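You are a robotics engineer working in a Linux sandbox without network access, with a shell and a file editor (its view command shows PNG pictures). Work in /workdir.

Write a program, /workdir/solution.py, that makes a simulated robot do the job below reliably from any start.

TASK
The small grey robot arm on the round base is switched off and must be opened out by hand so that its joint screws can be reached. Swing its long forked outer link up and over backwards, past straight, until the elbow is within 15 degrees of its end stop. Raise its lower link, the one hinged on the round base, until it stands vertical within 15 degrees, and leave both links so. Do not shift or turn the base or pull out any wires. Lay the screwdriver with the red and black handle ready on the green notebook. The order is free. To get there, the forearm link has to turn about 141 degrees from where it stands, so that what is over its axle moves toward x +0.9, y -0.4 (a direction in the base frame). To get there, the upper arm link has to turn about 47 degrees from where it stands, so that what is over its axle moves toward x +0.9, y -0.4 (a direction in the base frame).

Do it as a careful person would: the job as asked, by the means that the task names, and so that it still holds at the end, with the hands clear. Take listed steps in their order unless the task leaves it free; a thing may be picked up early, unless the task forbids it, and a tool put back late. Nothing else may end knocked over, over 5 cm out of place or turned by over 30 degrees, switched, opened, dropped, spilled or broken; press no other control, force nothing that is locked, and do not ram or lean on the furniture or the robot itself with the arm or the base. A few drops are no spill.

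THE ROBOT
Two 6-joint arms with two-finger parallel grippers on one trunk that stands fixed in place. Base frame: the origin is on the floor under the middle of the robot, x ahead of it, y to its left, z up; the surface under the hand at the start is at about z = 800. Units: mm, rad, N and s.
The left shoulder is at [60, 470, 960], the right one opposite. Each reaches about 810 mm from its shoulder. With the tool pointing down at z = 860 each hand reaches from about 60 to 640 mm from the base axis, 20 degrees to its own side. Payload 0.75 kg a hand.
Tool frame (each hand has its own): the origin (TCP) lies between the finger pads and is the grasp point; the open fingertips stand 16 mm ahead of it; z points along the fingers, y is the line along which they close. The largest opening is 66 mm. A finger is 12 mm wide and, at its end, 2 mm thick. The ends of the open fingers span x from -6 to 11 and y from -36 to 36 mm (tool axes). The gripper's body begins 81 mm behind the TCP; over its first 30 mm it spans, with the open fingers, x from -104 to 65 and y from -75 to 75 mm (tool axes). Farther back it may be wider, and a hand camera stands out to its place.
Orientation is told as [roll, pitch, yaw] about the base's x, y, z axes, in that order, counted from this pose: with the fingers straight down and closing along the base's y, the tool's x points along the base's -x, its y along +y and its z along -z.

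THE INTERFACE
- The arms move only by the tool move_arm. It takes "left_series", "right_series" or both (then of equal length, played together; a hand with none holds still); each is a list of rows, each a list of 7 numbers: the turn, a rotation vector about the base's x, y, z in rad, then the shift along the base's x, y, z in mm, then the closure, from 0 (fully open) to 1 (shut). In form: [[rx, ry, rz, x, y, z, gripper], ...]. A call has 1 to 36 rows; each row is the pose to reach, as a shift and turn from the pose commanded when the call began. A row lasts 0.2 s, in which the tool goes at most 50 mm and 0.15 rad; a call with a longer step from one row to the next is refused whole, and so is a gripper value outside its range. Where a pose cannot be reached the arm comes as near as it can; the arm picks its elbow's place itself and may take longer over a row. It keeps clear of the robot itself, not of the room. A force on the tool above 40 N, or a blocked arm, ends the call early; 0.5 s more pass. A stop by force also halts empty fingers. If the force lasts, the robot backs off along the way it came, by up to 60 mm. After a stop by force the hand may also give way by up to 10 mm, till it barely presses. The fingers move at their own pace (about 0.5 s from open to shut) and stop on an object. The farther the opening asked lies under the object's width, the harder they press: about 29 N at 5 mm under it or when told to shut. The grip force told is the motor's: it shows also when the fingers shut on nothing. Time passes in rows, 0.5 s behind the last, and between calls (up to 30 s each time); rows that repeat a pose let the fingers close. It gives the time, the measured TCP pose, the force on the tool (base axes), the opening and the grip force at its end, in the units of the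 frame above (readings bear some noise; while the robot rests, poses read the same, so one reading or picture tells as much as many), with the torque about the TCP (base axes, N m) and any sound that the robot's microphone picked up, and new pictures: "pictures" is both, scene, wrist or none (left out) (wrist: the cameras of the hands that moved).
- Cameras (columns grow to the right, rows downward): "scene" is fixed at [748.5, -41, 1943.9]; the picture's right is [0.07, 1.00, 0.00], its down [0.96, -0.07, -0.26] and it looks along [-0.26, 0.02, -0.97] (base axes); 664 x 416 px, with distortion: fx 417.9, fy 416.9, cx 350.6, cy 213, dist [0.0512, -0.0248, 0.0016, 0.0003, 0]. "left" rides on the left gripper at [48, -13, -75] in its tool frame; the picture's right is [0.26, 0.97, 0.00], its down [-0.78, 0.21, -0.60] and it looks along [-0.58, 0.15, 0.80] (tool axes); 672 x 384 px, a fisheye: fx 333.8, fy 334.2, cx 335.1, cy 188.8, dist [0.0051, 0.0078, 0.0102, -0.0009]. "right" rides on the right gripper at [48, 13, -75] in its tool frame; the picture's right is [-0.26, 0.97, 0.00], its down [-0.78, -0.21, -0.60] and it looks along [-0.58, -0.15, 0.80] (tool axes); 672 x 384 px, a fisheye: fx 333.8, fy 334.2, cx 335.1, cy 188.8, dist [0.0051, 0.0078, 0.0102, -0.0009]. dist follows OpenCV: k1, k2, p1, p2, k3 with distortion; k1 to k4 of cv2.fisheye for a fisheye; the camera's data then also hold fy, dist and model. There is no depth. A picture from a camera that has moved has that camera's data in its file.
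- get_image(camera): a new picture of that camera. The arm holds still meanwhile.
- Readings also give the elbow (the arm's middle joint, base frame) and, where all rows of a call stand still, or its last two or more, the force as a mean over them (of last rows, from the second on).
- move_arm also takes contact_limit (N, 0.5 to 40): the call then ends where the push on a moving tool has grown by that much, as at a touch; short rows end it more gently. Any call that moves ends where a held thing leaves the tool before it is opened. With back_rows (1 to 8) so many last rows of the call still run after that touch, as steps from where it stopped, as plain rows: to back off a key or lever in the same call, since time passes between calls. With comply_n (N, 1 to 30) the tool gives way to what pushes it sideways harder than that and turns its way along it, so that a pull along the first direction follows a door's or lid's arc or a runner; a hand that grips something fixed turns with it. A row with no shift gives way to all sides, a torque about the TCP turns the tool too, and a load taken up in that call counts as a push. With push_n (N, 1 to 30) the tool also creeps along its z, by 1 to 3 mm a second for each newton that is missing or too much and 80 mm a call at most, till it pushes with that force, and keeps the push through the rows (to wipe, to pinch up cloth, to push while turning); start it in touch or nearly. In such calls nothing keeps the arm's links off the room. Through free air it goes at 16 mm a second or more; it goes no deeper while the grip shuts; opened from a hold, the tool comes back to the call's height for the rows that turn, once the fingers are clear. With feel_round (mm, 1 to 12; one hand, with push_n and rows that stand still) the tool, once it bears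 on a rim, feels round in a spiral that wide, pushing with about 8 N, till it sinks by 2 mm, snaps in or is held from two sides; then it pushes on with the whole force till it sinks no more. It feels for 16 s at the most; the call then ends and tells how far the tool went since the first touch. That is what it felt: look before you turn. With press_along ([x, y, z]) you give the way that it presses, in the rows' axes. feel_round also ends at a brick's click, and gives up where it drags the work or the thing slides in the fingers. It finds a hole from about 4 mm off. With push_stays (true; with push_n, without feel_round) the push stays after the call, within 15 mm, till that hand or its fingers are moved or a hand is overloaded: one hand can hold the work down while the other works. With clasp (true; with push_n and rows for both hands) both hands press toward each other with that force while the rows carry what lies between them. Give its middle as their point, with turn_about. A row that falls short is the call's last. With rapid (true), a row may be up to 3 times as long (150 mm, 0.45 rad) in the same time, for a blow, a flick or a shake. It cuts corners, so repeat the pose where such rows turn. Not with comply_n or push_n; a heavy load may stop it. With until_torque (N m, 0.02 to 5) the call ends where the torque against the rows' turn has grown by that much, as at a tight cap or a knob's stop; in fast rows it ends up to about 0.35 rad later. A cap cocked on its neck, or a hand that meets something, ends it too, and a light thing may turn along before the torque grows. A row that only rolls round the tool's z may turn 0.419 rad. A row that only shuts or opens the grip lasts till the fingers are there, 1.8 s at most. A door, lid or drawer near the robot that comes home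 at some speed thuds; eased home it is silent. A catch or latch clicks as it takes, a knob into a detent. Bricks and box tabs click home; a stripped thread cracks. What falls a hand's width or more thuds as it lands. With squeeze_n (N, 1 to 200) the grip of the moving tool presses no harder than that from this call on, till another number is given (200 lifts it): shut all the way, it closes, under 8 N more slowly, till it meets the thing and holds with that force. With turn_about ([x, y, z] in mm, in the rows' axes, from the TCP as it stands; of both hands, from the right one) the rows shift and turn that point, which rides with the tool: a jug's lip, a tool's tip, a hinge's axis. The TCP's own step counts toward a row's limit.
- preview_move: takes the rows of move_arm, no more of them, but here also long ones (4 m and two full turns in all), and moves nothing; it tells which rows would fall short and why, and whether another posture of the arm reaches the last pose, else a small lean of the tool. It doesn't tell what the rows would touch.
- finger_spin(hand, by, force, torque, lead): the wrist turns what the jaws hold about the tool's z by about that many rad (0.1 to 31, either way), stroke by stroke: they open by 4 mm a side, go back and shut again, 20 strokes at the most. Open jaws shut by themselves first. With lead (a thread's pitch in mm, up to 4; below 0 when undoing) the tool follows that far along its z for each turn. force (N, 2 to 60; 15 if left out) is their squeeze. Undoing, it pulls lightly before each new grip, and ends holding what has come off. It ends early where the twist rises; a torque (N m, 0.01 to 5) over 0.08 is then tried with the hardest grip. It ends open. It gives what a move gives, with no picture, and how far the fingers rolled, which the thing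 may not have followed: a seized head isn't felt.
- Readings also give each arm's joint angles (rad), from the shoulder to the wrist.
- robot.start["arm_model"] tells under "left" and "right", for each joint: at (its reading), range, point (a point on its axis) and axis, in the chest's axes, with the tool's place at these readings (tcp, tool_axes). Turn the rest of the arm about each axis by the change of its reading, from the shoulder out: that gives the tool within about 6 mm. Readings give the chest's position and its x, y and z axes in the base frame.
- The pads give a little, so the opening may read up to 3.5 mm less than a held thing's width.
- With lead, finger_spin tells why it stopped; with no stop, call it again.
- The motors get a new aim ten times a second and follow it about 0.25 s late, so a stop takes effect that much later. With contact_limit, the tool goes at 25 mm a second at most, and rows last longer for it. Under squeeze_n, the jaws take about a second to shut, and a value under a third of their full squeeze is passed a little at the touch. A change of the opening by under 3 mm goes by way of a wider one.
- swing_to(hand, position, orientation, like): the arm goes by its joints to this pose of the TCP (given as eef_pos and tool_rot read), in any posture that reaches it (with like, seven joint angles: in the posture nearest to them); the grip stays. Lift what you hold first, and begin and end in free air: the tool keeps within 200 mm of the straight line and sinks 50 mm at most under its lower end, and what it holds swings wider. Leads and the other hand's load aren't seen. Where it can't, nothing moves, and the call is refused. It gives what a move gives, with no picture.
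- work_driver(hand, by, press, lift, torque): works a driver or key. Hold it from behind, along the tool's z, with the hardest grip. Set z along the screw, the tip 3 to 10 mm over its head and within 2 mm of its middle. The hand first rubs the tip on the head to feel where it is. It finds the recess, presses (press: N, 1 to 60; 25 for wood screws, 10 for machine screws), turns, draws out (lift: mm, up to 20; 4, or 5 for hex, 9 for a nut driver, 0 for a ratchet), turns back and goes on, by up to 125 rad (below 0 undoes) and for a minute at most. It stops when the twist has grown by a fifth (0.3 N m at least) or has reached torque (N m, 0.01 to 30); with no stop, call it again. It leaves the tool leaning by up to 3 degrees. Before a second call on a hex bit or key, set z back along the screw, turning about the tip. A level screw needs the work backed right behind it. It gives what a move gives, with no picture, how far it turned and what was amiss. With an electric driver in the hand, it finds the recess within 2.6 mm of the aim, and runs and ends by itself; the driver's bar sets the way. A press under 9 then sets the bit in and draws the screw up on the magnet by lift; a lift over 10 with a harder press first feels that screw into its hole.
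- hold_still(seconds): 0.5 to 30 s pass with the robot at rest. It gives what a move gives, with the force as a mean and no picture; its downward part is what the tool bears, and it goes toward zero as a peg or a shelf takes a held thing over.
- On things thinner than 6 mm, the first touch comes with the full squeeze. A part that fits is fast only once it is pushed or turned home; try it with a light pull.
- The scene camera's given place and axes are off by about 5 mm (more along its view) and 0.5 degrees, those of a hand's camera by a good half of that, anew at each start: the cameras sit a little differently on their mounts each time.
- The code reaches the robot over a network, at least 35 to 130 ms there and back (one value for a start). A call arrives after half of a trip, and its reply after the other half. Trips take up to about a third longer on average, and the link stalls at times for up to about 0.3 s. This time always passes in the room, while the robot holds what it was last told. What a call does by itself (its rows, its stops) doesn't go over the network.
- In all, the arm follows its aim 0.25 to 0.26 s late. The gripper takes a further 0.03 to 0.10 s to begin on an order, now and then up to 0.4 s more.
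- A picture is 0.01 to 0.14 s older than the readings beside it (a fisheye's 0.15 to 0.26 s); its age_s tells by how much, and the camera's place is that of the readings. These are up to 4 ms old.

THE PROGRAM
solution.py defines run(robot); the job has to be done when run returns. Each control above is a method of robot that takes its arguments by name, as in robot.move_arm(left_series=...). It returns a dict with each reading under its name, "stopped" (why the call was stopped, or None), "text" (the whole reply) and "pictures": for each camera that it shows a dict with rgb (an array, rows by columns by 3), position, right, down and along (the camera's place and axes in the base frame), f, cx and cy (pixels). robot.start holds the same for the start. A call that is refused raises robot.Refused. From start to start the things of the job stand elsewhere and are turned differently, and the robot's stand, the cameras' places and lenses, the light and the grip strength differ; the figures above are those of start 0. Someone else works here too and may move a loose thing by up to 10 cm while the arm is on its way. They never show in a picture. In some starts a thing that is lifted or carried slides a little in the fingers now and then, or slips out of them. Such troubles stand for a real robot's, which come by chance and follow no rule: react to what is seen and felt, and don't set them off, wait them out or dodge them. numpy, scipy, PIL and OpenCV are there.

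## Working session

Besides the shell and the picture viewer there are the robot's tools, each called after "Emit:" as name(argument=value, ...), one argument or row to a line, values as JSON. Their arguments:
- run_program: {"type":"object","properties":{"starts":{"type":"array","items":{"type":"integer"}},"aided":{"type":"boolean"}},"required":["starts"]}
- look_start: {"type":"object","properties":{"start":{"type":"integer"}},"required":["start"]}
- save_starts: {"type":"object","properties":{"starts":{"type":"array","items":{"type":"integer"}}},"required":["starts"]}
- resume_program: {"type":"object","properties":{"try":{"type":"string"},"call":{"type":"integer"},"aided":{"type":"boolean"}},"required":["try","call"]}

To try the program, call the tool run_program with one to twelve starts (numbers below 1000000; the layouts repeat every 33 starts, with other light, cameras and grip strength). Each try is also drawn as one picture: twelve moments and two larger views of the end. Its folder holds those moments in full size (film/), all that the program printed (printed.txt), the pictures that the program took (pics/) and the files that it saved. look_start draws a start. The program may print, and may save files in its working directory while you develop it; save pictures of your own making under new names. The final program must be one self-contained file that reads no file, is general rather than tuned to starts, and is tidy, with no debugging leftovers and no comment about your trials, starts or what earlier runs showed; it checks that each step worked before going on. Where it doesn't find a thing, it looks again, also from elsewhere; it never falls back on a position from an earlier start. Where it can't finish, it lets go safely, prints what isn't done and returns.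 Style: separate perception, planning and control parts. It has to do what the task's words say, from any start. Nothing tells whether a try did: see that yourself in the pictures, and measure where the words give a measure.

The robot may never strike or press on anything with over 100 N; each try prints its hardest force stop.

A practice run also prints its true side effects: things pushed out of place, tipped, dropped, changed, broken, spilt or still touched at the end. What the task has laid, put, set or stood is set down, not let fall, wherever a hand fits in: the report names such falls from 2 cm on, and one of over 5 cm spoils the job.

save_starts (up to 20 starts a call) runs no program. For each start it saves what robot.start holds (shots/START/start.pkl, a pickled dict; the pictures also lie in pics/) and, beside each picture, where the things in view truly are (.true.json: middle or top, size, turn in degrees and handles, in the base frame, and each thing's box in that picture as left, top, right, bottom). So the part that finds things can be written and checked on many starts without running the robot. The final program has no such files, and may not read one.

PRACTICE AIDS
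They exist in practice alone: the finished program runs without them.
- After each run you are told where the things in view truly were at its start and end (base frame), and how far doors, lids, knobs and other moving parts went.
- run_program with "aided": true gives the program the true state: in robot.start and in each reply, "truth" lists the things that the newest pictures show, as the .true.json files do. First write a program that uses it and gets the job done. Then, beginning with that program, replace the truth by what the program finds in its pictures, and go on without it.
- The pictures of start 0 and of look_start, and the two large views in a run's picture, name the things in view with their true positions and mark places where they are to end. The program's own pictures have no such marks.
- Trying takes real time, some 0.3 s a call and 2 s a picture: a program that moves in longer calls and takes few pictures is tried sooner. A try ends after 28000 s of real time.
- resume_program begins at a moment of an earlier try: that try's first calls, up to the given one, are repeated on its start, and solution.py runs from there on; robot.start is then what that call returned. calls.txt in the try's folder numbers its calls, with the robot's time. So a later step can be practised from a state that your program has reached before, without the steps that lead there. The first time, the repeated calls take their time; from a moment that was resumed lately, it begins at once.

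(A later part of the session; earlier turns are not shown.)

Emit:
run_program(
  starts=[120,121,122,123,124,125],
  aided=true,
)

```text
start 120: the program ran to its end; ended at 227 s after 206 calls; force stops 0; side effects: none; picture: runs/017_start120/film.png
truly, at the start (base frame, mm): forearm link middle [696.0, -251.0, 938.0], turned to 39.0 degrees (shut 0.0, open 180.0); upper arm link middle [742.0, -276.0, 903.0], turned to 42.8 degrees (shut 15.0, open 165.0); cross screwdriver middle [338.0, -203.0, 816.0], turned -39.0 degrees; notebook middle [338.0, 51.0, 806.0], turned -73.0 degrees; square usb plug middle [515.0, -282.0, 806.0], turned -90.0 degrees; usb stick middle [552.0, 394.0, 804.0], turned -110.0 degrees
truly, at the end (base frame, mm): forearm link middle [780.0, -292.0, 990.0], turned to 180.0 degrees (shut 0.0, open 180.0); upper arm link middle [776.0, -292.0, 920.0], turned to 87.7 degrees (shut 15.0, open 165.0); cross screwdriver middle [342.0, 55.0, 828.0], turned 17.0 degrees; notebook middle [338.0, 51.0, 806.0], turned -73.0 degrees; hex key middle [530.0, -495.0, 802.0], turned -80.0 degrees; usb stick middle [552.0, 394.0, 804.0], turned -110.0 degrees
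truly, parts that move: forearm link turns from 0 (shut) to 180 (open) degrees: 39 at the start, 39 to 180 on the way, 180 at the end; upper arm link turns from 15 (shut) to 165 (open) degrees: 42.8 at the start, 42.8 to 87.7 on the way, 87.7 at the end; board socket slides from 0 (shut) to 0 (open) mm: -0 at the start, -0 to -0 on the way, -0 at the end; arm turntable turns from 0 (shut) to 180 (open) degrees: 150 at the start, 147.7 to 150.5 on the way, 148.1 at the end; right arrow key slides from 0 (shut) to 2 (open) mm: -0 at the start, -0 to -0 on the way, -0 at the end; reset button slides from 0 (shut) to 1 (open) mm: -0 at the start, -0 to -0 on the way, -0 at the end; end key slides from 0 (shut) to 2 (open) mm: -0 at the start, -0 to -0 on the way, -0 at the end; down arrow key slides from 0 (shut) to 2 (open) mm: -0 at the start, -0 to -0 on the way, -0 at the end
Done: opening out the small arm
Done: laying the screwdriver on the notebook

start 121: the program ran to its end; ended at 247 s after 227 calls; force stops 0; side effects: none; picture: runs/017_start121/film.png
truly, at the start (base frame, mm): forearm link middle [696.0, -251.0, 938.0], turned to 39.0 degrees (shut 0.0, open 180.0); upper arm link middle [742.0, -276.0, 903.0], turned to 42.8 degrees (shut 15.0, open 165.0); cross screwdriver middle [314.0, -220.0, 815.0], turned -59.0 degrees; notebook middle [367.0, 15.0, 806.0], turned 74.0 degrees; square usb plug middle [515.0, -282.0, 806.0], turned -90.0 degrees; usb stick middle [552.0, 394.0, 804.0], turned -110.0 degrees
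truly, at the end (base frame, mm): forearm link middle [787.0, -292.0, 990.0], turned to 180.0 degrees (shut 0.0, open 180.0); upper arm link middle [779.0, -292.0, 920.0], turned to 90.4 degrees (shut 15.0, open 165.0); cross screwdriver middle [367.0, 13.0, 828.0], turned -15.0 degrees; notebook middle [367.0, 15.0, 806.0], turned 74.0 degrees; hex key middle [530.0, -495.0, 802.0], turned -80.0 degrees; usb stick middle [552.0, 394.0, 804.0], turned -110.0 degrees
truly, parts that move: forearm link turns from 0 (shut) to 180 (open) degrees: 39 at the start, 39 to 180 on the way, 180 at the end; upper arm link turns from 15 (shut) to 165 (open) degrees: 42.8 at the start, 42.8 to 90.4 on the way, 90.4 at the end; board socket slides from 0 (shut) to 0 (open) mm: -0 at the start, -0 to -0 on the way, -0 at the end; reset button slides from 0 (shut) to 1 (open) mm: -0 at the start, -0 to -0 on the way, -0 at the end; arm turntable turns from 0 (shut) to 180 (open) degrees: 150 at the start, 149.8 to 156.2 on the way, 154.7 at the end; right arrow key slides from 0 (shut) to 2 (open) mm: -0 at the start, -0 to -0 on the way, -0 at the end; end key slides from 0 (shut) to 2 (open) mm: -0 at the start, -0 to -0 on the way, -0 at the end; down arrow key slides from 0 (shut) to 2 (open) mm: -0 at the start, -0 to -0 on the way, -0 at the end
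Trouble: injected
Done: opening out the small arm
Done: laying the screwdriver on the notebook

start 122: the program ran to its end; ended at 252 s after 228 calls; force stops 0; side effects: none; picture: runs/017_start122/film.png
truly, at the start (base frame, mm): forearm link middle [696.0, -251.0, 938.0], turned to 39.0 degrees (shut 0.0, open 180.0); upper arm link middle [742.0, -276.0, 903.0], turned to 42.8 degrees (shut 15.0, open 165.0); cross screwdriver middle [387.0, -170.0, 815.0], turned -135.0 degrees; notebook middle [383.0, 67.0, 806.0], turned -1.0 degrees; square usb plug middle [515.0, -282.0, 806.0], turned -90.0 degrees; usb stick middle [552.0, 394.0, 804.0], turned -110.0 degrees
truly, at the end (base frame, mm): forearm link middle [781.0, -292.0, 990.0], turned to 180.0 degrees (shut 0.0, open 180.0); upper arm link middle [777.0, -292.0, 920.0], turned to 88.1 degrees (shut 15.0, open 165.0); cross screwdriver middle [387.0, 68.0, 828.0], turned 90.0 degrees; notebook middle [383.0, 67.0, 806.0], turned -1.0 degrees; hex key middle [530.0, -495.0, 802.0], turned -80.0 degrees; usb stick middle [552.0, 394.0, 804.0], turned -110.0 degrees
truly, parts that move: forearm link turns from 0 (shut) to 180 (open) degrees: 39 at the start, 39 to 180 on the way, 180 at the end; upper arm link turns from 15 (shut) to 165 (open) degrees: 42.8 at the start, 42.8 to 88.1 on the way, 88.1 at the end; board socket slides from 0 (shut) to 0 (open) mm: -0 at the start, -0 to -0 on the way, -0 at the end; arm turntable turns from 0 (shut) to 180 (open) degrees: 150 at the start, 149.5 to 150.4 on the way, 150 at the end; reset button slides from 0 (shut) to 1 (open) mm: -0 at the start, -0 to -0 on the way, -0 at the end; right arrow key slides from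 0 (shut) to 2 (open) mm: -0 at the start, -0 to -0 on the way, -0 at the end; end key slides from 0 (shut) to 2 (open) mm: -0 at the start, -0 to -0 on the way, -0 at the end; down arrow key slides from 0 (shut) to 2 (open) mm: -0 at the start, -0 to -0 on the way, -0 at the end
Trouble: injected
Done: opening out the small arm
Done: laying the screwdriver on the notebook

start 123: the program ran to its end; ended at 257 s after 226 calls; force stops 0; side effects: none; picture: runs/017_start123/film.png
truly, at the start (base frame, mm): forearm link middle [696.0, -251.0, 938.0], turned to 39.0 degrees (shut 0.0, open 180.0); upper arm link middle [742.0, -276.0, 903.0], turned to 42.8 degrees (shut 15.0, open 165.0); cross screwdriver middle [396.0, -236.0, 816.0], turned -128.0 degrees; notebook middle [365.0, 39.0, 806.0], turned 106.0 degrees; square usb plug middle [515.0, -282.0, 806.0], turned -90.0 degrees; hex key middle [530.0, -495.0, 802.0], turned -80.0 degrees; usb stick middle [552.0, 394.0, 804.0], turned -110.0 degrees
truly, at the end (base frame, mm): forearm link middle [790.0, -296.0, 989.0], turned to 180.0 degrees (shut 0.0, open 180.0); upper arm link middle [781.0, -294.0, 920.0], turned to 92.7 degrees (shut 15.0, open 165.0); cross screwdriver middle [371.0, 44.0, 828.0], turned 14.0 degrees; notebook middle [365.0, 39.0, 806.0], turned 106.0 degrees; hex key middle [530.0, -495.0, 802.0], turned -80.0 degrees; usb stick middle [552.0, 394.0, 804.0], turned -110.0 degrees
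truly, parts that move: forearm link turns from 0 (shut) to 180 (open) degrees: 39 at the start, 39 to 180 on the way, 180 at the end; upper arm link turns from 15 (shut) to 165 (open) degrees: 42.8 at the start, 42.8 to 92.7 on the way, 92.7 at the end; board socket slides from 0 (shut) to 0 (open) mm: -0 at the start, -0 to -0 on the way, -0 at the end; arm turntable turns from 0 (shut) to 180 (open) degrees: 150 at the start, 149.1 to 150.4 on the way, 150.4 at the end; reset button slides from 0 (shut) to 1 (open) mm: -0 at the start, -0 to -0 on the way, -0 at the end; right arrow key slides from 0 (shut) to 2 (open) mm: -0 at the start, -0 to -0 on the way, -0 at the end; end key slides from 0 (shut) to 2 (open) mm: -0 at the start, -0 to -0 on the way, -0 at the end; down arrow key slides from 0 (shut) to 2 (open) mm: -0 at the start, -0 to -0 on the way, -0 at the end
Trouble: injected
Trouble: the screwdriver slipped out
Done: opening out the small arm
Done: laying the screwdriver on the notebook

start 124: the program ran to its end; ended at 198 s after 198 calls; force stops 0; side effects: none; picture: runs/017_start124/film.png
truly, at the start (base frame, mm): forearm link middle [696.0, -351.0, 938.0], turned to 39.0 degrees (shut 0.0, open 180.0); upper arm link middle [742.0, -376.0, 903.0], turned to 42.8 degrees (shut 15.0, open 165.0); cross screwdriver middle [319.0, -154.0, 815.0], turned 42.0 degrees; notebook middle [420.0, 61.0, 806.0], turned 2.0 degrees
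truly, at the end (base frame, mm): forearm link middle [786.0, -394.0, 990.0], turned to 180.0 degrees (shut 0.0, open 180.0); upper arm link middle [779.0, -393.0, 920.0], turned to 90.8 degrees (shut 15.0, open 165.0); cross screwdriver middle [422.0, 64.0, 828.0], turned 76.0 degrees; notebook middle [420.0, 61.0, 806.0], turned 2.0 degrees; square usb plug middle [515.0, -382.0, 806.0], turned -90.0 degrees
truly, parts that move: forearm link turns from 0 (shut) to 180 (open) degrees: 39 at the start, 39 to 180 on the way, 180 at the end; upper arm link turns from 15 (shut) to 165 (open) degrees: 42.8 at the start, 42.8 to 90.8 on the way, 90.8 at the end; arm turntable turns from 0 (shut) to 180 (open) degrees: 150 at the start, 148.8 to 150.4 on the way, 150.4 at the end; board socket slides from 0 (shut) to 0 (open) mm: -0 at the start, -0 to -0 on the way, -0 at the end; reset button slides from 0 (shut) to 1 (open) mm: -0 at the start, -0 to -0 on the way, -0 at the end; right arrow key slides from 0 (shut) to 2 (open) mm: -0 at the start, -0 to -0 on the way, -0 at the end; end key slides from 0 (shut) to 2 (open) mm: -0 at the start, -0 to -0 on the way, -0 at the end; down arrow key slides from 0 (shut) to 2 (open) mm: -0 at the start, -0 to -0 on the way, -0 at the end
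Done: opening out the small arm
Done: laying the screwdriver on the notebook

start 125: the program ran to its end; ended at 256 s after 231 calls; force stops 0; side effects: none; picture: runs/017_start125/film.png
truly, at the start (base frame, mm): forearm link middle [696.0, -301.0, 938.0], turned to 39.0 degrees (shut 0.0, open 180.0); upper arm link middle [742.0, -326.0, 903.0], turned to 42.8 degrees (shut 15.0, open 165.0); cross screwdriver middle [365.0, -144.0, 815.0], turned 18.0 degrees; notebook middle [332.0, 138.0, 806.0], turned -168.0 degrees; square usb plug middle [515.0, -332.0, 806.0], turned -90.0 degrees
truly, at the end (base frame, mm): forearm link middle [783.0, -343.0, 990.0], turned to 180.0 degrees (shut 0.0, open 180.0); upper arm link middle [777.0, -343.0, 920.0], turned to 89.2 degrees (shut 15.0, open 165.0); cross screwdriver middle [331.0, 136.0, 828.0], turned 101.0 degrees; notebook middle [332.0, 138.0, 806.0], turned -168.0 degrees; hex key middle [530.0, -545.0, 802.0], turned -80.0 degrees; square usb plug middle [515.0, -332.0, 806.0], turned -90.0 degrees
truly, parts that move: forearm link turns from 0 (shut) to 180 (open) degrees: 39 at the start, 39 to 180 on the way, 180 at the end; upper arm link turns from 15 (shut) to 165 (open) degrees: 42.8 at the start, 42.8 to 89.2 on the way, 89.2 at the end; board socket slides from 0 (shut) to 0 (open) mm: -0 at the start, -0 to -0 on the way, -0 at the end; reset button slides from 0 (shut) to 1 (open) mm: -0 at the start, -0 to -0 on the way, -0 at the end; arm turntable turns from 0 (shut) to 180 (open) degrees: 150 at the start, 148.4 to 150.4 on the way, 149 at the end; right arrow key slides from 0 (shut) to 2 (open) mm: -0 at the start, -0 to -0 on the way, -0 at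 the end; end key slides from 0 (shut) to 2 (open) mm: -0 at the start, -0 to -0 on the way, -0 at the end; down arrow key slides from 0 (shut) to 2 (open) mm: -0 at the start, -0 to -0 on the way, -0 at the end
Trouble: injected
Done: opening out the small arm
Done: laying the screwdriver on the notebook
```

```bash
cd /workdir/runs; grep -h 'MODE\|in_place\|choose_grasp\|Trouble\|!!\|grip.*0.27' 017_*/out.txt | cut -c1-130
```

```text
None MODE 0
162 choose_grasp ('right', [0.0, 0.0, -1.0], '', 0.0)
178 in_place True [0, 0, 1, 1, 1, 0, 0, 0, 0, 1, 1, 0]
197 grip ('right', 0.27, 48.4, array([300.4,  43.8, 840.9]), '[342, 55, 828] 17.0 0 [813, 844]')
None MODE 1
35 PRINT Trouble: injected
178 choose_grasp ('right', [0.0, 0.0, -1.0], '', 0.0)
200 in_place True [0, 0, 1, 1, 1, 0, 0, 0, 0, 1, 1, 0]
218 grip ('right', 0.27, 48.3, array([319.8,  25. , 837.2]), '[367, 13, 828] -15.0 0 [813, 844]')
None MODE 2
83 PRINT Trouble: injected
183 choose_grasp ('right', [0.21, 0.0, -0.98], 'flip', 0.6)
202 in_place True [0, 0, 1, 1, 1, 1, 0, 0, 0, 1, 1, 0]
219 grip ('right', 0.27, 48.3, array([383. ,  31.6, 836.9]), '[387, 68, 828] 90.0 0 [813, 844]')
None MODE 3
138 PRINT Trouble: injected
156 choose_grasp ('right', [0.0, 0.0, -1.0], 'flip', 0.3)
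172 in_place True [0, 0, 1, 1, 1, 1, 0, 0, 0, 1, 1, 0]
174 PRINT Trouble: the screwdriver slipped out
176 grip ('right', 0.27, 48.0, array([ 437.8, -201.8,  854. ]), '[396, -232, 815] -133.0 24 [794, 837]')
183 choose_grasp ('right', [0.0, 0.0, -1.0], 'flip', 0.3)
199 in_place True [0, 0, 1, 1, 1, 1, 0, 0, 0, 1, 1, 0]
217 grip ('right', 0.27, 48.2, array([333.7,  22.1, 834.8]), '[371, 44, 828] 14.0 0 [813, 844]')
None MODE 4
149 choose_grasp ('right', [0.21, 0.0, -0.98], '', 0.2)
169 in_place True [0, 0, 1, 1, 1, 0, 0, 0, 0, 1, 1, 0]
189 grip ('right', 0.27, 47.9, array([413.8,  18.5, 835.6]), '[422, 64, 828] 76.0 0 [813, 844]')
None MODE 5
152 choose_grasp ('right', [0.41, 0.0, -0.91], '', 1.0)
170 in_place True [0, 0, 0, 1, 1, 0, 0, 0, 0, 1, 1, 0]
181 PRINT Trouble: injected
189 grip ('right', 0.27, 48.1, array([333.5,  44.9, 838.9]), '[340, 97, 828] 86.0 0 [813, 844]')
197 choose_grasp ('left', [0.0, 0.0, -1.0], '', 0.0)
214 in_place True [0, 0, 0, 1, 1, 0, 0, 0, 0, 1, 1, 0]
223 grip ('left', 0.27, 48.3, array([338.1,  95.3, 833.9]), '[331, 136, 828] 101.0 0 [813, 844]')
```

```bash
cd /workdir/dev && cat build.sh && ./build.sh && wc /workdir/solution.py && python3 -m pyflakes /workdir/solution.py 2>&1 | head; ls /workdir /workdir/dev /workdir/runs | head -150
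```

```text
#!/bin/bash
cd /workdir/dev; cat p0_head.py p1_shapes.py p2_percept.py <(echo; echo) p3_plan.py p4_control.py p5_job.py "$@" > ../solution.py; python3 -c "import ast;ast.parse(open('/workdir/solution.py').read())"
 1279  6922 58141 /workdir/solution.py
python3.13: No module named pyflakes
/workdir:
dev
pics
runs
shots
solution.py
start0
sum.py

/workdir/dev:
S.pkl
T.pkl
ba.pkl
ba.py
ba2.py
build.sh
cam.py
ctl0.py
ctl1.py
dbg.py
ed.py
ex1.py
ex10.py
ex11.py
ex12.py
ex2.py
ex3.py
ex4.py
ex5.py
ex6.py
ex7.py
ex8.py
ex9.py
fm.py
fmask.npy
kin.py
lib.py
mont.py
o1
o2
old
p0_head.py
p1_shapes.py
p2_percept.py
p3_plan.py
p4_control.py
p5_job.py
rect.py
shapes.py
t1.py
t10.py
t11.py
t12.py
t13.py
t14.py
t15.py
t2.py
t3.py
t4.py
t5.py
t6.py
t7.py
t8.py
t9.py
var.py
views.py

/workdir/runs:
003_start0
004_start0
005_start0
006_start0
007_start0
008_start1
008_start2
008_start25
008_start3
008_start4
008_start7
009_start0
009_start1
009_start13
009_start17
009_start25
009_start7
010_start18
010_start23
010_start25
010_start7
011_start13
011_start17
011_start40
011_start46
011_start50
011_start7
012_start0
012_start1
012_start29
012_start6
013_start102
013_start103
013_start104
013_start106
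013_start107
013_start108
013_start109
013_start110
013_start111
013_start113
013_start114
013_start116
014_start104
014_start110
015_start1
015_start104
015_start106
015_start110
015_start29
016_start117
016_start118
016_start119
016_start122
016_start129
016_start131
017_start120
017_start121
017_start122
017_start123
017_start124
017_start125
```

```bash
cd /workdir/dev && sed -n 1,420p p0_head.py; cat p1_shapes.py
```

```text
"""Open out the small robot arm by hand and lay the screwdriver on the notebook.

Parts: geometry, shapes, perception, planning, control, job. Units: mm, rad, s.
"""
from itertools import product

import cv2
import numpy as np
from scipy.spatial.transform import Rotation

TABLE = 800.0
UP = np.array([0.0, 0.0, 1.0])
DEG = np.pi / 180


class Trouble(Exception):
    """A step could not be done."""


# -------------------------------------------------------------- geometry

def unit(vector):
    vector = np.asarray(vector, float)
    return vector / np.linalg.norm(vector)


def rotm(vector):
    return cv2.Rodrigues(np.asarray(vector, float))[0]


def rotv(matrix):
    return Rotation.from_matrix(matrix).as_rotvec()


def upright(matrix):
    """The rotation nearest to a rounded matrix."""
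    return Rotation.from_matrix(matrix).as_matrix()


def frame(z, y):
    z = unit(z)
    y = unit(y - z * (y @ z))
    return np.column_stack([np.cross(y, z), y, z])


def level(angle):
    return np.array([np.cos(angle), np.sin(angle), 0.0])


def wrap(angle, period=2 * np.pi):
    return (angle + period / 2) % period - period / 2


class Chain:
    """Forward and inverse kinematics of one arm, and its camera's place on the tool."""

    JOINTS = [0, 1, 3, 4, 5, 6]

    def __init__(self, start, side):
        model, chest = start['arm_model'][side], np.array(start['chest position'])
        self.side = side
        self.zero = np.array(model['at'])[self.JOINTS]
        self.limits = np.array(model['range'])[self.JOINTS]
        self.points = np.array(model['point'])[self.JOINTS] + chest
        self.axes = np.array([unit(model['axis'][i]) for i in self.JOINTS])
        self.tcp = np.array(model['tcp']) + chest
        self.tool = upright(np.array(model['tool_axes']).T)
        picture = start['pictures'][side]
        self.camera_place = (np.array(picture['position']) - self.tcp) @ self.tool
        self.camera_axes = self.tool.T @ upright(np.column_stack([picture[k] for k in ('right', 'down', 'along')]))

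    def joints_in(self, reply):
        return np.array(reply[self.side + '_joint angles'])[self.JOINTS]

    def links(self, joints):
        turn, shift, points, axes = np.eye(3), np.zeros(3), [], []
        for point, axis, angle in zip(self.points, self.axes, joints - self.zero):
            points.append(turn @ point + shift)
            axes.append(turn @ axis)
            step = rotm(axis * angle)
            turn, shift = turn @ step, turn @ (point - step @ point) + shift
        return turn @ self.tcp + shift, turn @ self.tool, np.array(points), np.array(axes)

    def pose(self, joints):
        return self.links(joints)[:2]

    def solve(self, place, axes, seed):
        """Joint angles near seed for a tool pose, or None."""
        joints = np.array(seed, float)
        for _ in range(60):
            tcp, tool, points, hinges = self.links(joints)
            error = np.r_[place - tcp, 200 * rotv(axes @ tool.T)]
            if np.linalg.norm(error) < 0.2:
                return joints
            jacobian = np.vstack([np.cross(hinges, tcp - points).T, 200 * hinges.T])
            step = np.linalg.solve(jacobian.T @ jacobian + 25 * np.eye(6), jacobian.T @ error)
            joints = np.clip(joints + step * min(1, 0.4 / np.abs(step).max()), *self.limits.T)
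        return None


# ---------------------------------------------------------------- shapes

class Prism:
    """A convex outline in a part's x-y plane, drawn out from z0 to z1.

    `seams` numbers the outline's sides that lie inside a neighbouring prism.
    """

    def __init__(self, outline, z0, z1, seams=(), weight=1.0, spacing=4.0):
        corners = np.array(outline, float)
        sides = np.roll(corners, -1, 0) - corners
        lengths = np.linalg.norm(sides, axis=1)
        along = sides / lengths[:, None]
        normals = np.c_[along[:, 1], -along[:, 0], np.zeros(len(along))]
        self.normals = np.vstack([normals, -UP, UP])
        self.offsets = np.r_[(normals[:, :2] * corners).sum(1), -z0, z1]
        self.weight = weight
        count, rows = len(corners), []
        for i in set(range(count)) - set(seams):
            for t in spread(lengths[i], spacing):
                for z, cap in ((z0, count), (z1, count + 1)):
                    rows.append([*(corners[i] + t * along[i]), z, *along[i], 0, i, cap])
            if z1 - z0 > spacing and (i - 1) % count not in seams:
                for t in spread(z1 - z0, spacing):
                    rows.append([*corners[i], z0 + t, 0, 0, 1, i, (i - 1) % count])
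        rows = np.array(rows)
        self.points, self.tangents, self.faces = rows[:, :3], rows[:, 3:6], rows[:, 6:].astype(int)

    def contour(self, eye):
        """Which of the edge points lie on the prism's outline as seen from eye."""
        facing = self.normals @ eye > self.offsets
        return facing[self.faces[:, 0]] != facing[self.faces[:, 1]]

    def hides(self, eye, points):
        room = self.offsets - 0.3 - self.normals @ eye
        rate = (points - eye) @ self.normals.T
        with np.errstate(divide='ignore', invalid='ignore'):
            cut = room / rate
        enter = np.where(rate < 0, cut, 0).max(1)
        leave = np.where(rate > 0, cut, 1).min(1)
        return enter < np.minimum(leave, 1)


class Lathe:
    """A profile (x, radius) turned about a part's x axis; `rings` are the x of its colour borders."""

    weight = 1.0

    def __init__(self, profile, rings, spacing=3.0):
        profile = np.array(profile, float)
        turns = np.arange(0, 360, 5) * DEG
        out = np.c_[np.zeros(len(turns)), np.cos(turns), np.sin(turns)]
        axis = np.array([1.0, 0, 0])
        rows = []
        for a, b in zip(profile, profile[1:]):
            dx, dr = unit(b - a)
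            for t in spread(np.linalg.norm(b - a), spacing):
                x, radius = a + t * np.array([dx, dr])
                rows.append(np.c_[x * axis + radius * out, dx * axis + dr * out, dx * out - dr * axis])
        self.line_count = len(rows) * len(turns)
        for x in rings:
            rows.append(np.c_[x * axis + np.interp(x, *profile.T) * out, np.cross(axis, out), out][::3])
        self.points, self.tangents, self.normals = np.hsplit(np.vstack(rows), 3)
        self.turn_count = len(turns)

    def contour(self, eye):
        facing = ((eye - self.points) * self.normals).sum(1) / np.linalg.norm(eye - self.points, axis=1)
        circles = facing[:self.line_count].reshape(-1, self.turn_count) > 0
        return np.r_[(circles != np.roll(circles, 1, 1)).ravel(), facing[self.line_count:] > 0.3]

    def hides(self, eye, points):
        return np.zeros(len(points), bool)


def spread(length, spacing):
    count = max(1, round(length / spacing))
    return (np.arange(count) + 0.5) * length / count


def arc(x, radius, start, end, count):
    return [(x + radius * np.cos(t), radius * np.sin(t)) for t in np.radians(np.linspace(start, end, count))]


def disc(radius):
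    return arc(0, radius, 0, 350, 36)


def rectangle(x0, x1, y0, y1):
    return [(x0, y0), (x1, y0), (x1, y1), (x0, y1)]


UPPER_LENGTH = 117.5
SHOULDER = np.array([19.0, -4.5, 65.0])
FORK_SIDE = 18.5
BASE_PRISMS = [Prism(disc(56), 0, 48), Prism(disc(61.7), 48, 51),
               Prism(rectangle(-12, 28, -25, 55), 52, 76, weight=0)]
UPPER_PRISMS = [Prism(arc(UPPER_LENGTH, 12, -90, 90, 7) + arc(0, 12, 90, 270, 7), z - 1, z + 1)
                for z in (-21.8, 25.4)]
FORK_PRISMS = [Prism(outline, z - 1, z + 1, seams) for z in (-FORK_SIDE, FORK_SIDE) for outline, seams in (
    ([(18.5, -8.6), (18.5, 8.6), (9, 12.1)] + arc(-32.6, 12.1, 90, 270, 7) + [(9, -12.1)], [0]),
    (rectangle(18.5, 72.4, -8.6, 8.6), [1, 3]),
    ([(72.4, 8.6), (72.4, -8.6), (80.3, -12.1), (133.4, -12.1), (133.4, 12.1), (80.3, 12.1)], [0]))]
FORK_PRISMS.append(Prism(rectangle(-30, 9.5, -9.5, 9.5), -16, 17.5, weight=0.5))

# The screwdriver's origin is the place on its handle at which it is gripped.
DRIVER_BUTT, DRIVER_TIP, DRIVER_RADIUS = -56.0, 148.0, 15.5
DRIVER_MIDDLE = (DRIVER_BUTT + DRIVER_TIP) / 2
DRIVER_SHAPES = [Lathe([(-56, 4), (-54.5, 10), (-51.5, 14), (-47, 16.2), (-5, 16.3), (5, 15.4), (15, 13.7), (25.5, 12.2),
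                        (32, 11.8), (40, 12.7), (45, 12), (48, 9), (49, 2.6), (144, 2.6), (148, 1)], [-39.5, 25.5])]
BOOK_SIZE = np.array([210.0, 155.0])
BOOK_HEIGHT = 13.0
BOOK_PRISMS = [Prism(rectangle(-105, 105, -77.5, 77.5), 0, BOOK_HEIGHT, spacing=5.0)]


def link_axes(heading, elevation):
    """Columns: along the link, the way it is to swing, its hinge axis."""
    back = np.array([np.cos(heading), np.sin(heading), 0])
    along = -back * np.cos(elevation) + UP * np.sin(elevation)
    ahead = back * np.sin(elevation) + UP * np.cos(elevation)
    return np.column_stack([along, ahead, np.cross(along, ahead)])


def elbow_place(pose):
    x, y, heading, upper, _ = pose
    shoulder = np.array([x, y, TABLE]) + rotm(heading * UP) @ SHOULDER
    return shoulder + UPPER_LENGTH * link_axes(heading, upper)[:, 0]


def small_arm_parts(pose):
    """pose: x, y of the base's middle, heading, elevation of the upper arm, bend of the elbow."""
    x, y, heading, upper, bend = pose
    foot, turn = np.array([x, y, TABLE]), rotm(heading * UP)
    return [(BASE_PRISMS, turn, foot),
            (UPPER_PRISMS, link_axes(heading, upper), foot + turn @ SHOULDER),
            (FORK_PRISMS, link_axes(heading, upper + bend), elbow_place(pose))]


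def driver_parts(pose):
    """pose: x, y, yaw toward the tip, z, dip of the tip."""
    x, y, yaw, z, dip = pose
    return [(DRIVER_SHAPES, rotm(yaw * UP) @ rotm([0, dip, 0]), np.array([x, y, z]))]


def book_parts(pose):
    """pose: x, y, yaw of the long side."""
    return [(BOOK_PRISMS, rotm(pose[2] * UP), np.array([*pose[:2], TABLE]))]


def along_driver(pose, *distances):
    return pose[:2] + np.outer(distances, level(pose[2])[:2])


def depth_in_book(book, points):
    """How far points lie inside the notebook's outline; below zero outside it."""
    return (BOOK_SIZE / 2 - np.abs((points - book[:2]) @ rotm(book[2] * UP)[:2, :2])).min(-1)


def visible_edges(parts, eye):
    """Edge points that show from eye: part number, point and tangent in that part, weight."""
    found = []
    for number, (prisms, axes, origin) in enumerate(parts):
        for prism in prisms:
            if prism.weight:
                on = prism.contour((eye - origin) @ axes)
                points = prism.points[on]
                found.append(np.c_[np.full(len(points), number), points, prism.tangents[on],
                                   np.full(len(points), prism.weight), points @ axes.T + origin])
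    found = np.vstack(found)
    for prisms, axes, origin in parts:
        for prism in prisms:
            found = found[~prism.hides((eye - origin) @ axes, (found[:, 8:] - origin) @ axes)]
    return found[:, 0].astype(int), found[:, 1:4], found[:, 4:7], found[:, 7]


def placed(parts, numbers, points):
    axes = np.array([part[1] for part in parts])[numbers]
    return np.einsum('nij,nj->ni', axes, points) + np.array([part[2] for part in parts])[numbers]


MODELS = {'arm': small_arm_parts, 'driver': driver_parts, 'book': book_parts}
```

```bash
cd /workdir/dev && cat p2_percept.py
```

```text
# ------------------------------------------------------------ perception

FOUND = 0.40
FOUND_BY_COLOUR = 0.33
BINS = 12
FINGER_OUTLINES = [[(233, 147), (243, 170), (210, 384), (0, 384), (0, 300), (12, 262), (35, 251), (85, 250)],
                   [(439, 97), (620, 132), (672, 118), (672, 384), (553, 384), (441, 125)]]


def sample(image, pixels):
    pixels = np.asarray(pixels, np.float32)
    flat = cv2.remap(image, pixels.reshape(-1, pixels.shape[-2], 2), None, cv2.INTER_LINEAR)
    return flat.reshape(pixels.shape[:-1] + image.shape[2:])


class View:
    """One picture with its lens, its edges and, for a hand's camera, the joint angles."""

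    def __init__(self, picture, chain=None, joints=None):
        self.chain, self.joints = chain, joints
        self.source = chain.side if chain else 'scene'
        self.rgb = np.asarray(picture['rgb'])
        self.place = np.array(picture['position'], float)
        self.axes = upright(np.column_stack([picture[k] for k in ('right', 'down', 'along')]))
        self.focal = np.array([picture['f'], picture.get('fy', picture['f'])])
        self.centre = np.array([picture['cx'], picture['cy']])
        self.dist = np.array(picture.get('dist', np.zeros(5)), float)
        self.fisheye = picture.get('model') == 'fisheye'
        self.free = np.pad(np.ones(np.subtract(self.rgb.shape[:2], 6), np.float32), 3)
        if chain:
            for outline in FINGER_OUTLINES:
                outline = np.array([(x if chain.side == 'right' else 671 - x, y) for x, y in outline], np.int32)
                cv2.fillPoly(self.free, [outline], 0)
                cv2.polylines(self.free, [outline], True, 0, 22)
        self._find_edges()

    def _find_edges(self):
        tones = cv2.GaussianBlur(np.log(self.rgb.astype(np.float32) + 20), (0, 0), 0.8)
        self.gx, self.gy = (cv2.Sobel(tones, -1, dx, dy, scale=1 / 8) for dx, dy in ((1, 0), (0, 1)))
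        xx, xy, yy = ((a * b).mean(2) for a, b in ((self.gx, self.gx), (self.gx, self.gy), (self.gy, self.gy)))
        size = np.sqrt(np.hypot(xx - yy, 2 * xy))
        self.faint = 0.012 + 2 * np.percentile(size, 30)
        strength = size ** 2 / (size ** 2 + self.faint ** 2) * self.free
        angle = 0.5 * np.arctan2(2 * xy, xx - yy)
        maps = np.array([cv2.GaussianBlur(strength * np.cos(angle - k * np.pi / BINS) ** 12, (0, 0), 2.0)[::2, ::2]
                         for k in range(BINS)])
        self.oriented = maps - maps.mean(0)

    def pixels(self, local):
        if self.fisheye:
            radius = np.hypot(local[..., 0], local[..., 1]) + 1e-9
            angle = np.arctan2(radius, local[..., 2])
            scale = angle * np.polyval([*self.dist[3::-1], 1], np.minimum(angle, 1.4) ** 2) / radius
            return local[..., :2] * scale[..., None] * self.focal + self.centre
        x, y = local[..., 0] / local[..., 2], local[..., 1] / local[..., 2]
        k1, k2, p1, p2, k3 = self.dist
        r2 = np.minimum(x * x + y * y, 1.5)
        scale = 1 + r2 * (k1 + r2 * (k2 + r2 * k3))
        bent = [x * scale + 2 * p1 * x * y + p2 * (r2 + 2 * x * x), y * scale + p1 * (r2 + 2 * y * y) + 2 * p2 * x * y]
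        return np.stack(bent, -1) * self.focal + self.centre

    def camera(self, error):
        """The camera's true place and axes, given the errors of its mount and of the joints."""
        if not self.chain:
            return self.place + error[3:6], self.axes @ rotm(error[:3])
        tcp, tool = self.chain.pose(self.joints + error[6:])
        return tcp + tool @ (self.chain.camera_place + error[3:6]), tool @ self.chain.camera_axes @ rotm(error[:3])

    def best_shift(self, pixels, normals, weights, reach):
        """The shift, within reach, that lays an outline best on the picture's edges, and its score."""
        half = int(reach // 2) + 1
        maps = np.pad(self.oriented, ((0, 0), (2 * half, 2 * half), (2 * half, 2 * half)))
        bins = np.round(np.arctan2(normals[:, 1], normals[:, 0]) * BINS / np.pi).astype(int) % BINS
        corners = np.round(pixels / 2).astype(int) + half
        size = 2 * half + 1
        scores = np.zeros((size, size), np.float32)
        for k, (x, y), weight in zip(bins, corners, weights):
            if 0 <= x <= maps.shape[2] - size and 0 <= y <= maps.shape[1] - size:
                scores += weight * maps[k, y:y + size, x:x + size]
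        y, x = np.unravel_index(scores.argmax(), scores.shape)
        return 2.0 * (np.array([x, y]) - half), scores[y, x] / weights.sum()

    def nearest_edges(self, pixels, normals, reach):
        """For each outline point: how far along its normal an edge lies, and how clear it is (0 to 1)."""
        steps = np.arange(-2 * reach, 2 * reach + 0.1, 0.5)
        spots = pixels[:, None] + steps[:, None] * normals[:, None]
        gx, gy = sample(self.gx, spots), sample(self.gy, spots)
        nx, ny = normals[:, None, None, 0], normals[:, None, None, 1]
        across, along = ((gx * nx + gy * ny) ** 2).mean(2), ((gx * ny - gy * nx) ** 2).mean(2)
        clear = across / (across + 6 * along + self.faint ** 2) * sample(self.free, spots)
        left, middle, right = across[:, :-2], across[:, 1:-1], across[:, 2:]
        peaks = clear[:, 1:-1] * ((middle >= left) & (middle > right))
        best = np.arange(len(pixels)), (peaks * np.exp(-0.5 * (steps[1:-1] / reach) ** 2)).argmax(1)
        curve = np.minimum(left[best] - 2 * middle[best] + right[best], -1e-12)
        return steps[1:-1][best[1]] + np.clip(0.25 * (left[best] - right[best]) / curve, -0.25, 0.25), peaks[best]


class Belief:
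    """A joint Gaussian estimate of the things' poses and of the cameras' and joints' errors."""

    def __init__(self):
        self.mean, self.cov, self.slots = np.zeros(0), np.zeros((0, 0)), {}
        self.reset('scene', np.zeros(6), [0.5 * DEG] * 3 + [5, 5, 8])
        for side in ('left', 'right'):
            self.reset(side, np.zeros(12), [0.3 * DEG] * 3 + [2.5] * 3 + [1.2 * DEG, 0.6 * DEG, 0.6 * DEG] + [3 * DEG] * 3)

    def __getitem__(self, name):
        return self.mean[self.slots[name]].copy()

    def copy(self):
        other = Belief()
        other.take(self)
        return other

    def take(self, other):
        self.mean, self.cov, self.slots = other.mean.copy(), other.cov.copy(), dict(other.slots)

    def reset(self, name, mean, sigma):
        if name not in self.slots:
            self.slots[name] = np.arange(len(mean)) + len(self.mean)
            self.mean, self.cov = np.r_[self.mean, mean], np.pad(self.cov, (0, len(mean)))
        slots = self.slots[name]
        self.cov[slots], self.cov[:, slots] = 0, 0
        self.loosen(name, sigma, mean)

    def loosen(self, name, sigma, mean=None):
        slots = self.slots[name]
        self.cov[slots, slots] += np.square(sigma)
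        if mean is not None:
            self.mean[slots] = mean

    def adopt(self, slots, mean, cov):
        gain = np.linalg.solve(self.cov[np.ix_(slots, slots)], self.cov[slots]).T
        self.mean = self.mean + gain @ (mean - self.mean[slots])
        self.cov = self.cov + gain @ (cov - self.cov[np.ix_(slots, slots)]) @ gain.T


class Match:
    """Lays a thing's edge model on one view.

    The state holds the thing's pose, the camera's errors and a small error of this view alone.
    """

    JITTER = np.array([0.3 * DEG] * 3 + [1.5] * 3)
    NOISE = 2.5

    def __init__(self, belief, view, name):
        self.belief, self.view, self.parts = belief, view, MODELS[name]
        self.slots = np.r_[belief.slots[name], belief.slots[view.source]]
        self.count = len(belief.slots[name])
        self.prior = np.r_[belief.mean[self.slots], np.zeros(6)]
        self.cov = np.pad(belief.cov[np.ix_(self.slots, self.slots)], (0, 6))
        self.cov[-6:, -6:] = np.diag((self.JITTER * (1 if view.chain else 0.1)) ** 2)
        self.information = np.linalg.inv(self.cov)
        self.state, self.posterior, self.support = self.prior, self.cov, 0.0

    def camera(self, state):
        place, axes = self.view.camera(state[self.count:-6])
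        return place + state[-3:], axes @ rotm(state[-6:-3])

    def project(self, state, numbers, points):
        place, axes = self.camera(state)
        return self.view.pixels((placed(self.parts(state[:self.count]), numbers, points) - place) @ axes)

    def outline(self, state):
        numbers, points, tangents, weights = visible_edges(self.parts(state[:self.count]), self.camera(state)[0])
        pixels = self.project(state, numbers, points)
        along = self.project(state, numbers, points + tangents) - pixels
        lengths = np.linalg.norm(along, axis=1) + 1e-9
        normals = along[:, ::-1] * [1, -1] / lengths[:, None]
        return numbers, points, pixels, normals, weights * np.minimum(lengths / np.median(lengths), 1)

    def jacobian(self, state, numbers, points):
        steps = 1e-3 * np.sqrt(np.diag(self.cov))
        pixels = self.project(state, numbers, points)
        return np.stack([(self.project(state + step, numbers, points) - pixels) / step.sum()
                         for step in np.diag(steps)], -1)

    def correct(self, state, jacobian, errors, weights):
        weighted = jacobian.T * weights / self.NOISE ** 2
        cov = np.linalg.inv(weighted @ jacobian + self.information)
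        return state + cov @ (weighted @ errors + self.information @ (self.prior - state)), cov

    def refine(self, state):
        for reach in (5, 4, 3, 2.5, 2, 1.5, 1.5, 1.5):
            numbers, points, pixels, normals, weights = self.outline(state)
            errors, clear = self.view.nearest_edges(pixels, normals, reach)
            jacobian = np.einsum('ni,nij->nj', normals, self.jacobian(state, numbers, points))
            agree = clear / (1 + (errors / (0.7 * reach)) ** 2)
            state, cov = self.correct(state, jacobian, errors, weights * agree)
        shown = weights @ sample(self.view.free, pixels[None])[0]
        return state, cov, weights @ agree / max(shown, 0.4 * weights.sum())

    def surprise(self, state):
        return (state - self.prior) @ self.information @ (state - self.prior)

    def search(self, tries=60, keep=4, farthest=110):
        """Tries poses drawn from the belief, slides each over the picture and refines the best."""
        numbers, points, *_ = self.outline(self.prior)
        slide = self.jacobian(self.prior, numbers, points).mean(0)
        scatter = slide @ self.cov @ slide.T
        gain = self.cov @ slide.T @ np.linalg.inv(scatter)
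        reach = min(4 + 3 * np.sqrt(np.linalg.eigvalsh(scatter)[-1]), farthest)
        draws = np.random.default_rng(0).standard_normal((tries, len(self.prior))) @ np.linalg.cholesky(self.cov).T
        draws[0] = 0
        guesses = []
        for draw in draws:
            state = self.prior + draw - gain @ slide @ draw
            _, _, pixels, normals, weights = self.outline(state)
            shift, score = self.view.best_shift(pixels, normals, weights, reach)
            guesses.append((score, state, shift))
        results = []
        for _, state, shift in sorted(guesses, key=lambda guess: -guess[0])[:keep]:
            numbers, points, pixels, _, _ = self.outline(state)
            for _ in range(3):
                errors = (pixels + shift - self.project(state, numbers, points)).ravel()
                jacobian = self.jacobian(state, numbers, points).reshape(len(errors), -1)
                state, _ = self.correct(state, jacobian, errors, np.full(len(errors), 0.3))
            results.append(self.refine(state))
        self.state, self.posterior, self.support = max(results, key=lambda r: r[2] - 0.003 * self.surprise(r[0]))
        return self

    def adopt(self):
        self.belief.adopt(self.slots, self.state[:-6], self.posterior[:-6, :-6])


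class TableMap:
    """A view drawn onto the table from above, as maps of red, green, dark and pale, each 0 to 1."""

    CELL = 3.0
    CORNER = np.array([120.0, -600.0])
    SHAPE = (180, 400)

    def __init__(self, belief, view):
        place, axes = view.camera(belief[view.source])
        cells = np.moveaxis(np.indices(self.SHAPE), 0, -1) * self.CELL + self.CORNER
        pixels = view.pixels((np.dstack([cells, np.full(self.SHAPE, TABLE + 15)]) - place) @ axes)
        seen = sample(view.free, pixels) > 0.99
        rgb = sample(cv2.GaussianBlur(view.rgb, (0, 0), 0.6), pixels).astype(np.float32)
        light = rgb.mean(2)
        white = np.median(rgb[seen & (light >= np.percentile(light[seen], 60))], axis=0) if seen.any() else 255
        red, green, blue = np.moveaxis(rgb / np.maximum(white, 1), -1, 0).astype(np.float32)
        total = red + green + blue + 0.15
        self.red = np.clip(((red - np.maximum(green, blue)) / total - 0.04) / 0.12, 0, 1) * seen
        self.green = np.clip(((green - np.maximum(red, blue)) / total - 0.025) / 0.04, 0, 1) * seen
        plain = (1 - self.red) * (1 - self.green) * seen
        self.pale = np.clip((green - 0.5) / 0.15, 0, 1) * plain
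        self.dark = plain - self.pale

    def _means(self, layer, yaw, *boxes):
        """For every cell, the layer's mean over boxes (x0, x1, y0, y1) laid there at this yaw."""
        half = int(np.hypot(*np.abs(boxes).reshape(-1, 2, 2).max((0, 2))) / self.CELL) + 2
        x, y = np.moveaxis((np.moveaxis(np.indices((2 * half + 1,) * 2), 0, -1) - half) * self.CELL
                           @ rotm(yaw * UP)[:2, :2], -1, 0)
        kernel = sum(np.clip(np.minimum.reduce([x - x0, x1 - x, y - y0, y1 - y]) / self.CELL + 0.5, 0, 1)
                     for x0, x1, y0, y1 in boxes)
        return cv2.filter2D(layer, -1, (kernel / kernel.sum()).astype(np.float32), borderType=cv2.BORDER_CONSTANT)

    def _best(self, score_at, yaws):
        scores = np.array([score_at(yaw) for yaw in yaws])
        k, *cell = np.unravel_index(scores.argmax(), scores.shape)
        return np.r_[self.CORNER + self.CELL * np.array(cell), yaws[k]], scores.max()

    def find_driver(self):
        """Red cap, black grip and red collar in a row: x, y, yaw and a score up to 1."""
        def score_at(yaw):
            parts = [self._means(self.red, yaw, (-52, -43, -9, 9)), self._means(self.red, yaw, (29, 46, -8, 8)),
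                     self._means(self.dark, yaw, (-33, 19, -9, 9))]
            beside = self._means(self.pale + self.green, yaw, (20, 50, 18, 26), (20, 50, -26, -18))
            shaft = (self._means(self.pale + self.green, yaw, (55, 140, 7, 13), (55, 140, -13, -7))
                     - self._means(self.pale + self.green, yaw, (55, 140, -2, 2)))
            return 0.45 * np.minimum.reduce(parts) + 0.1 * sum(parts) + 0.1 * beside + 0.15 * shaft
        return self._best(score_at, np.arange(0, 360, 6) * DEG)

    def find_book(self):
        """A green rectangle, which dark things may partly hide: x, y, yaw and the share of it that shows."""
        x, y = BOOK_SIZE / 2
        return self._best(lambda yaw: self._means(self.green - self.pale, yaw, (-x, x, -y, y)), np.arange(0, 180, 3) * DEG)


def adopt_if_found(belief, match, needed):
    if match.support < needed:
        return False
    match.adopt()
    belief.take(match.belief)
    return True


def locate_small_arm(belief, view, guesses, sigma, tries=40, enough=FOUND + 0.08):
    """Matches the small arm from each guess at its pose, until one match has enough support."""
    matches = []
    for guess in guesses:
        trial = belief.copy()
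        trial.loosen('arm', sigma, guess)
        matches.append(Match(trial, view, 'arm').search(tries, 1 + tries // 12))
        if matches[-1].support > enough:
            break
    return adopt_if_found(belief, max(matches, key=lambda match: match.support), FOUND)


def locate_loose_thing(belief, view, name, guesses, sigma, symmetry):
    """Matches a thing afresh. What was known of it is kept unless it has been moved since."""
    matches = []
    for guess in guesses:
        trial = belief.copy()
        trial.reset(name, guess, sigma)
        matches.append(Match(trial, view, name).search(12, 2, 30 if view.chain else 5))
    best = max(matches, key=lambda match: match.support)
    if name in belief.slots:
        trial = belief.copy()
        trial.loosen(name, [2.5, 2.5, 1.5 * DEG, *np.divide(sigma[3:], 2)])
        unmoved = Match(trial, view, name)
        state = best.state.copy()
        state[2] = unmoved.prior[2] + wrap(state[2] - unmoved.prior[2], symmetry)
        unmoved.state, unmoved.posterior, unmoved.support = unmoved.refine(state)
        if unmoved.support > best.support - 0.05 and unmoved.surprise(unmoved.state) < 22:
            best = unmoved
    return adopt_if_found(belief, best, FOUND_BY_COLOUR)


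def locate_book(belief, view):
    pose, share = TableMap(belief, view).find_book()
    return share > 0.3 and locate_loose_thing(belief, view, 'book', [pose], [40, 40, 4 * DEG], np.pi)


def locate_driver(belief, view):
    pose, score = TableMap(belief, view).find_driver()
    on_book = 0.0
    if 'book' in belief.slots:
        on_book = np.mean(depth_in_book(belief['book'], along_driver(pose, -45, -25, -5, 15, 40)) > 0)
    height = TABLE + DRIVER_RADIUS + BOOK_HEIGHT * np.sqrt(on_book)
    doubt = 3 if 0 < on_book < 1 else 1
    turned_round = [*along_driver(pose, -10)[0], pose[2] + np.pi]
    guesses = [[*guess, height, DEG] for guess in (pose, turned_round)]
    sigma = [40, 40, 5 * DEG, 1.5 * doubt, 1.5 * doubt * DEG]
    return score > 0.5 and locate_loose_thing(belief, view, 'driver', guesses, sigma, 2 * np.pi)


def handle_in_place(belief, view):
    """Whether the handle's red collar, and the black grip behind it, show where they are believed to be."""
    place, axes = view.camera(belief[view.source])

    def colours(distances):
        points = np.array(list(product(distances, (-5, 0, 5), [8])), float)
        pixels = view.pixels((placed(driver_parts(belief['driver']), [0] * len(points), points) - place) @ axes)[None]
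        return sample(view.rgb, pixels)[sample(view.free, pixels) > 0.99].astype(float)

    collar, grip = colours(range(27, 52, 4)), colours(range(-20, 11, 5))
    red = collar[collar[:, 0] - collar[:, 1:].max(1) > 0.1 * (collar.sum(1) + 40)]
    return len(red) > 0.2 * len(collar) and (grip[:, 0] < 0.75 * np.median(red[:, 0])).sum() > 0.6 * len(grip)
```

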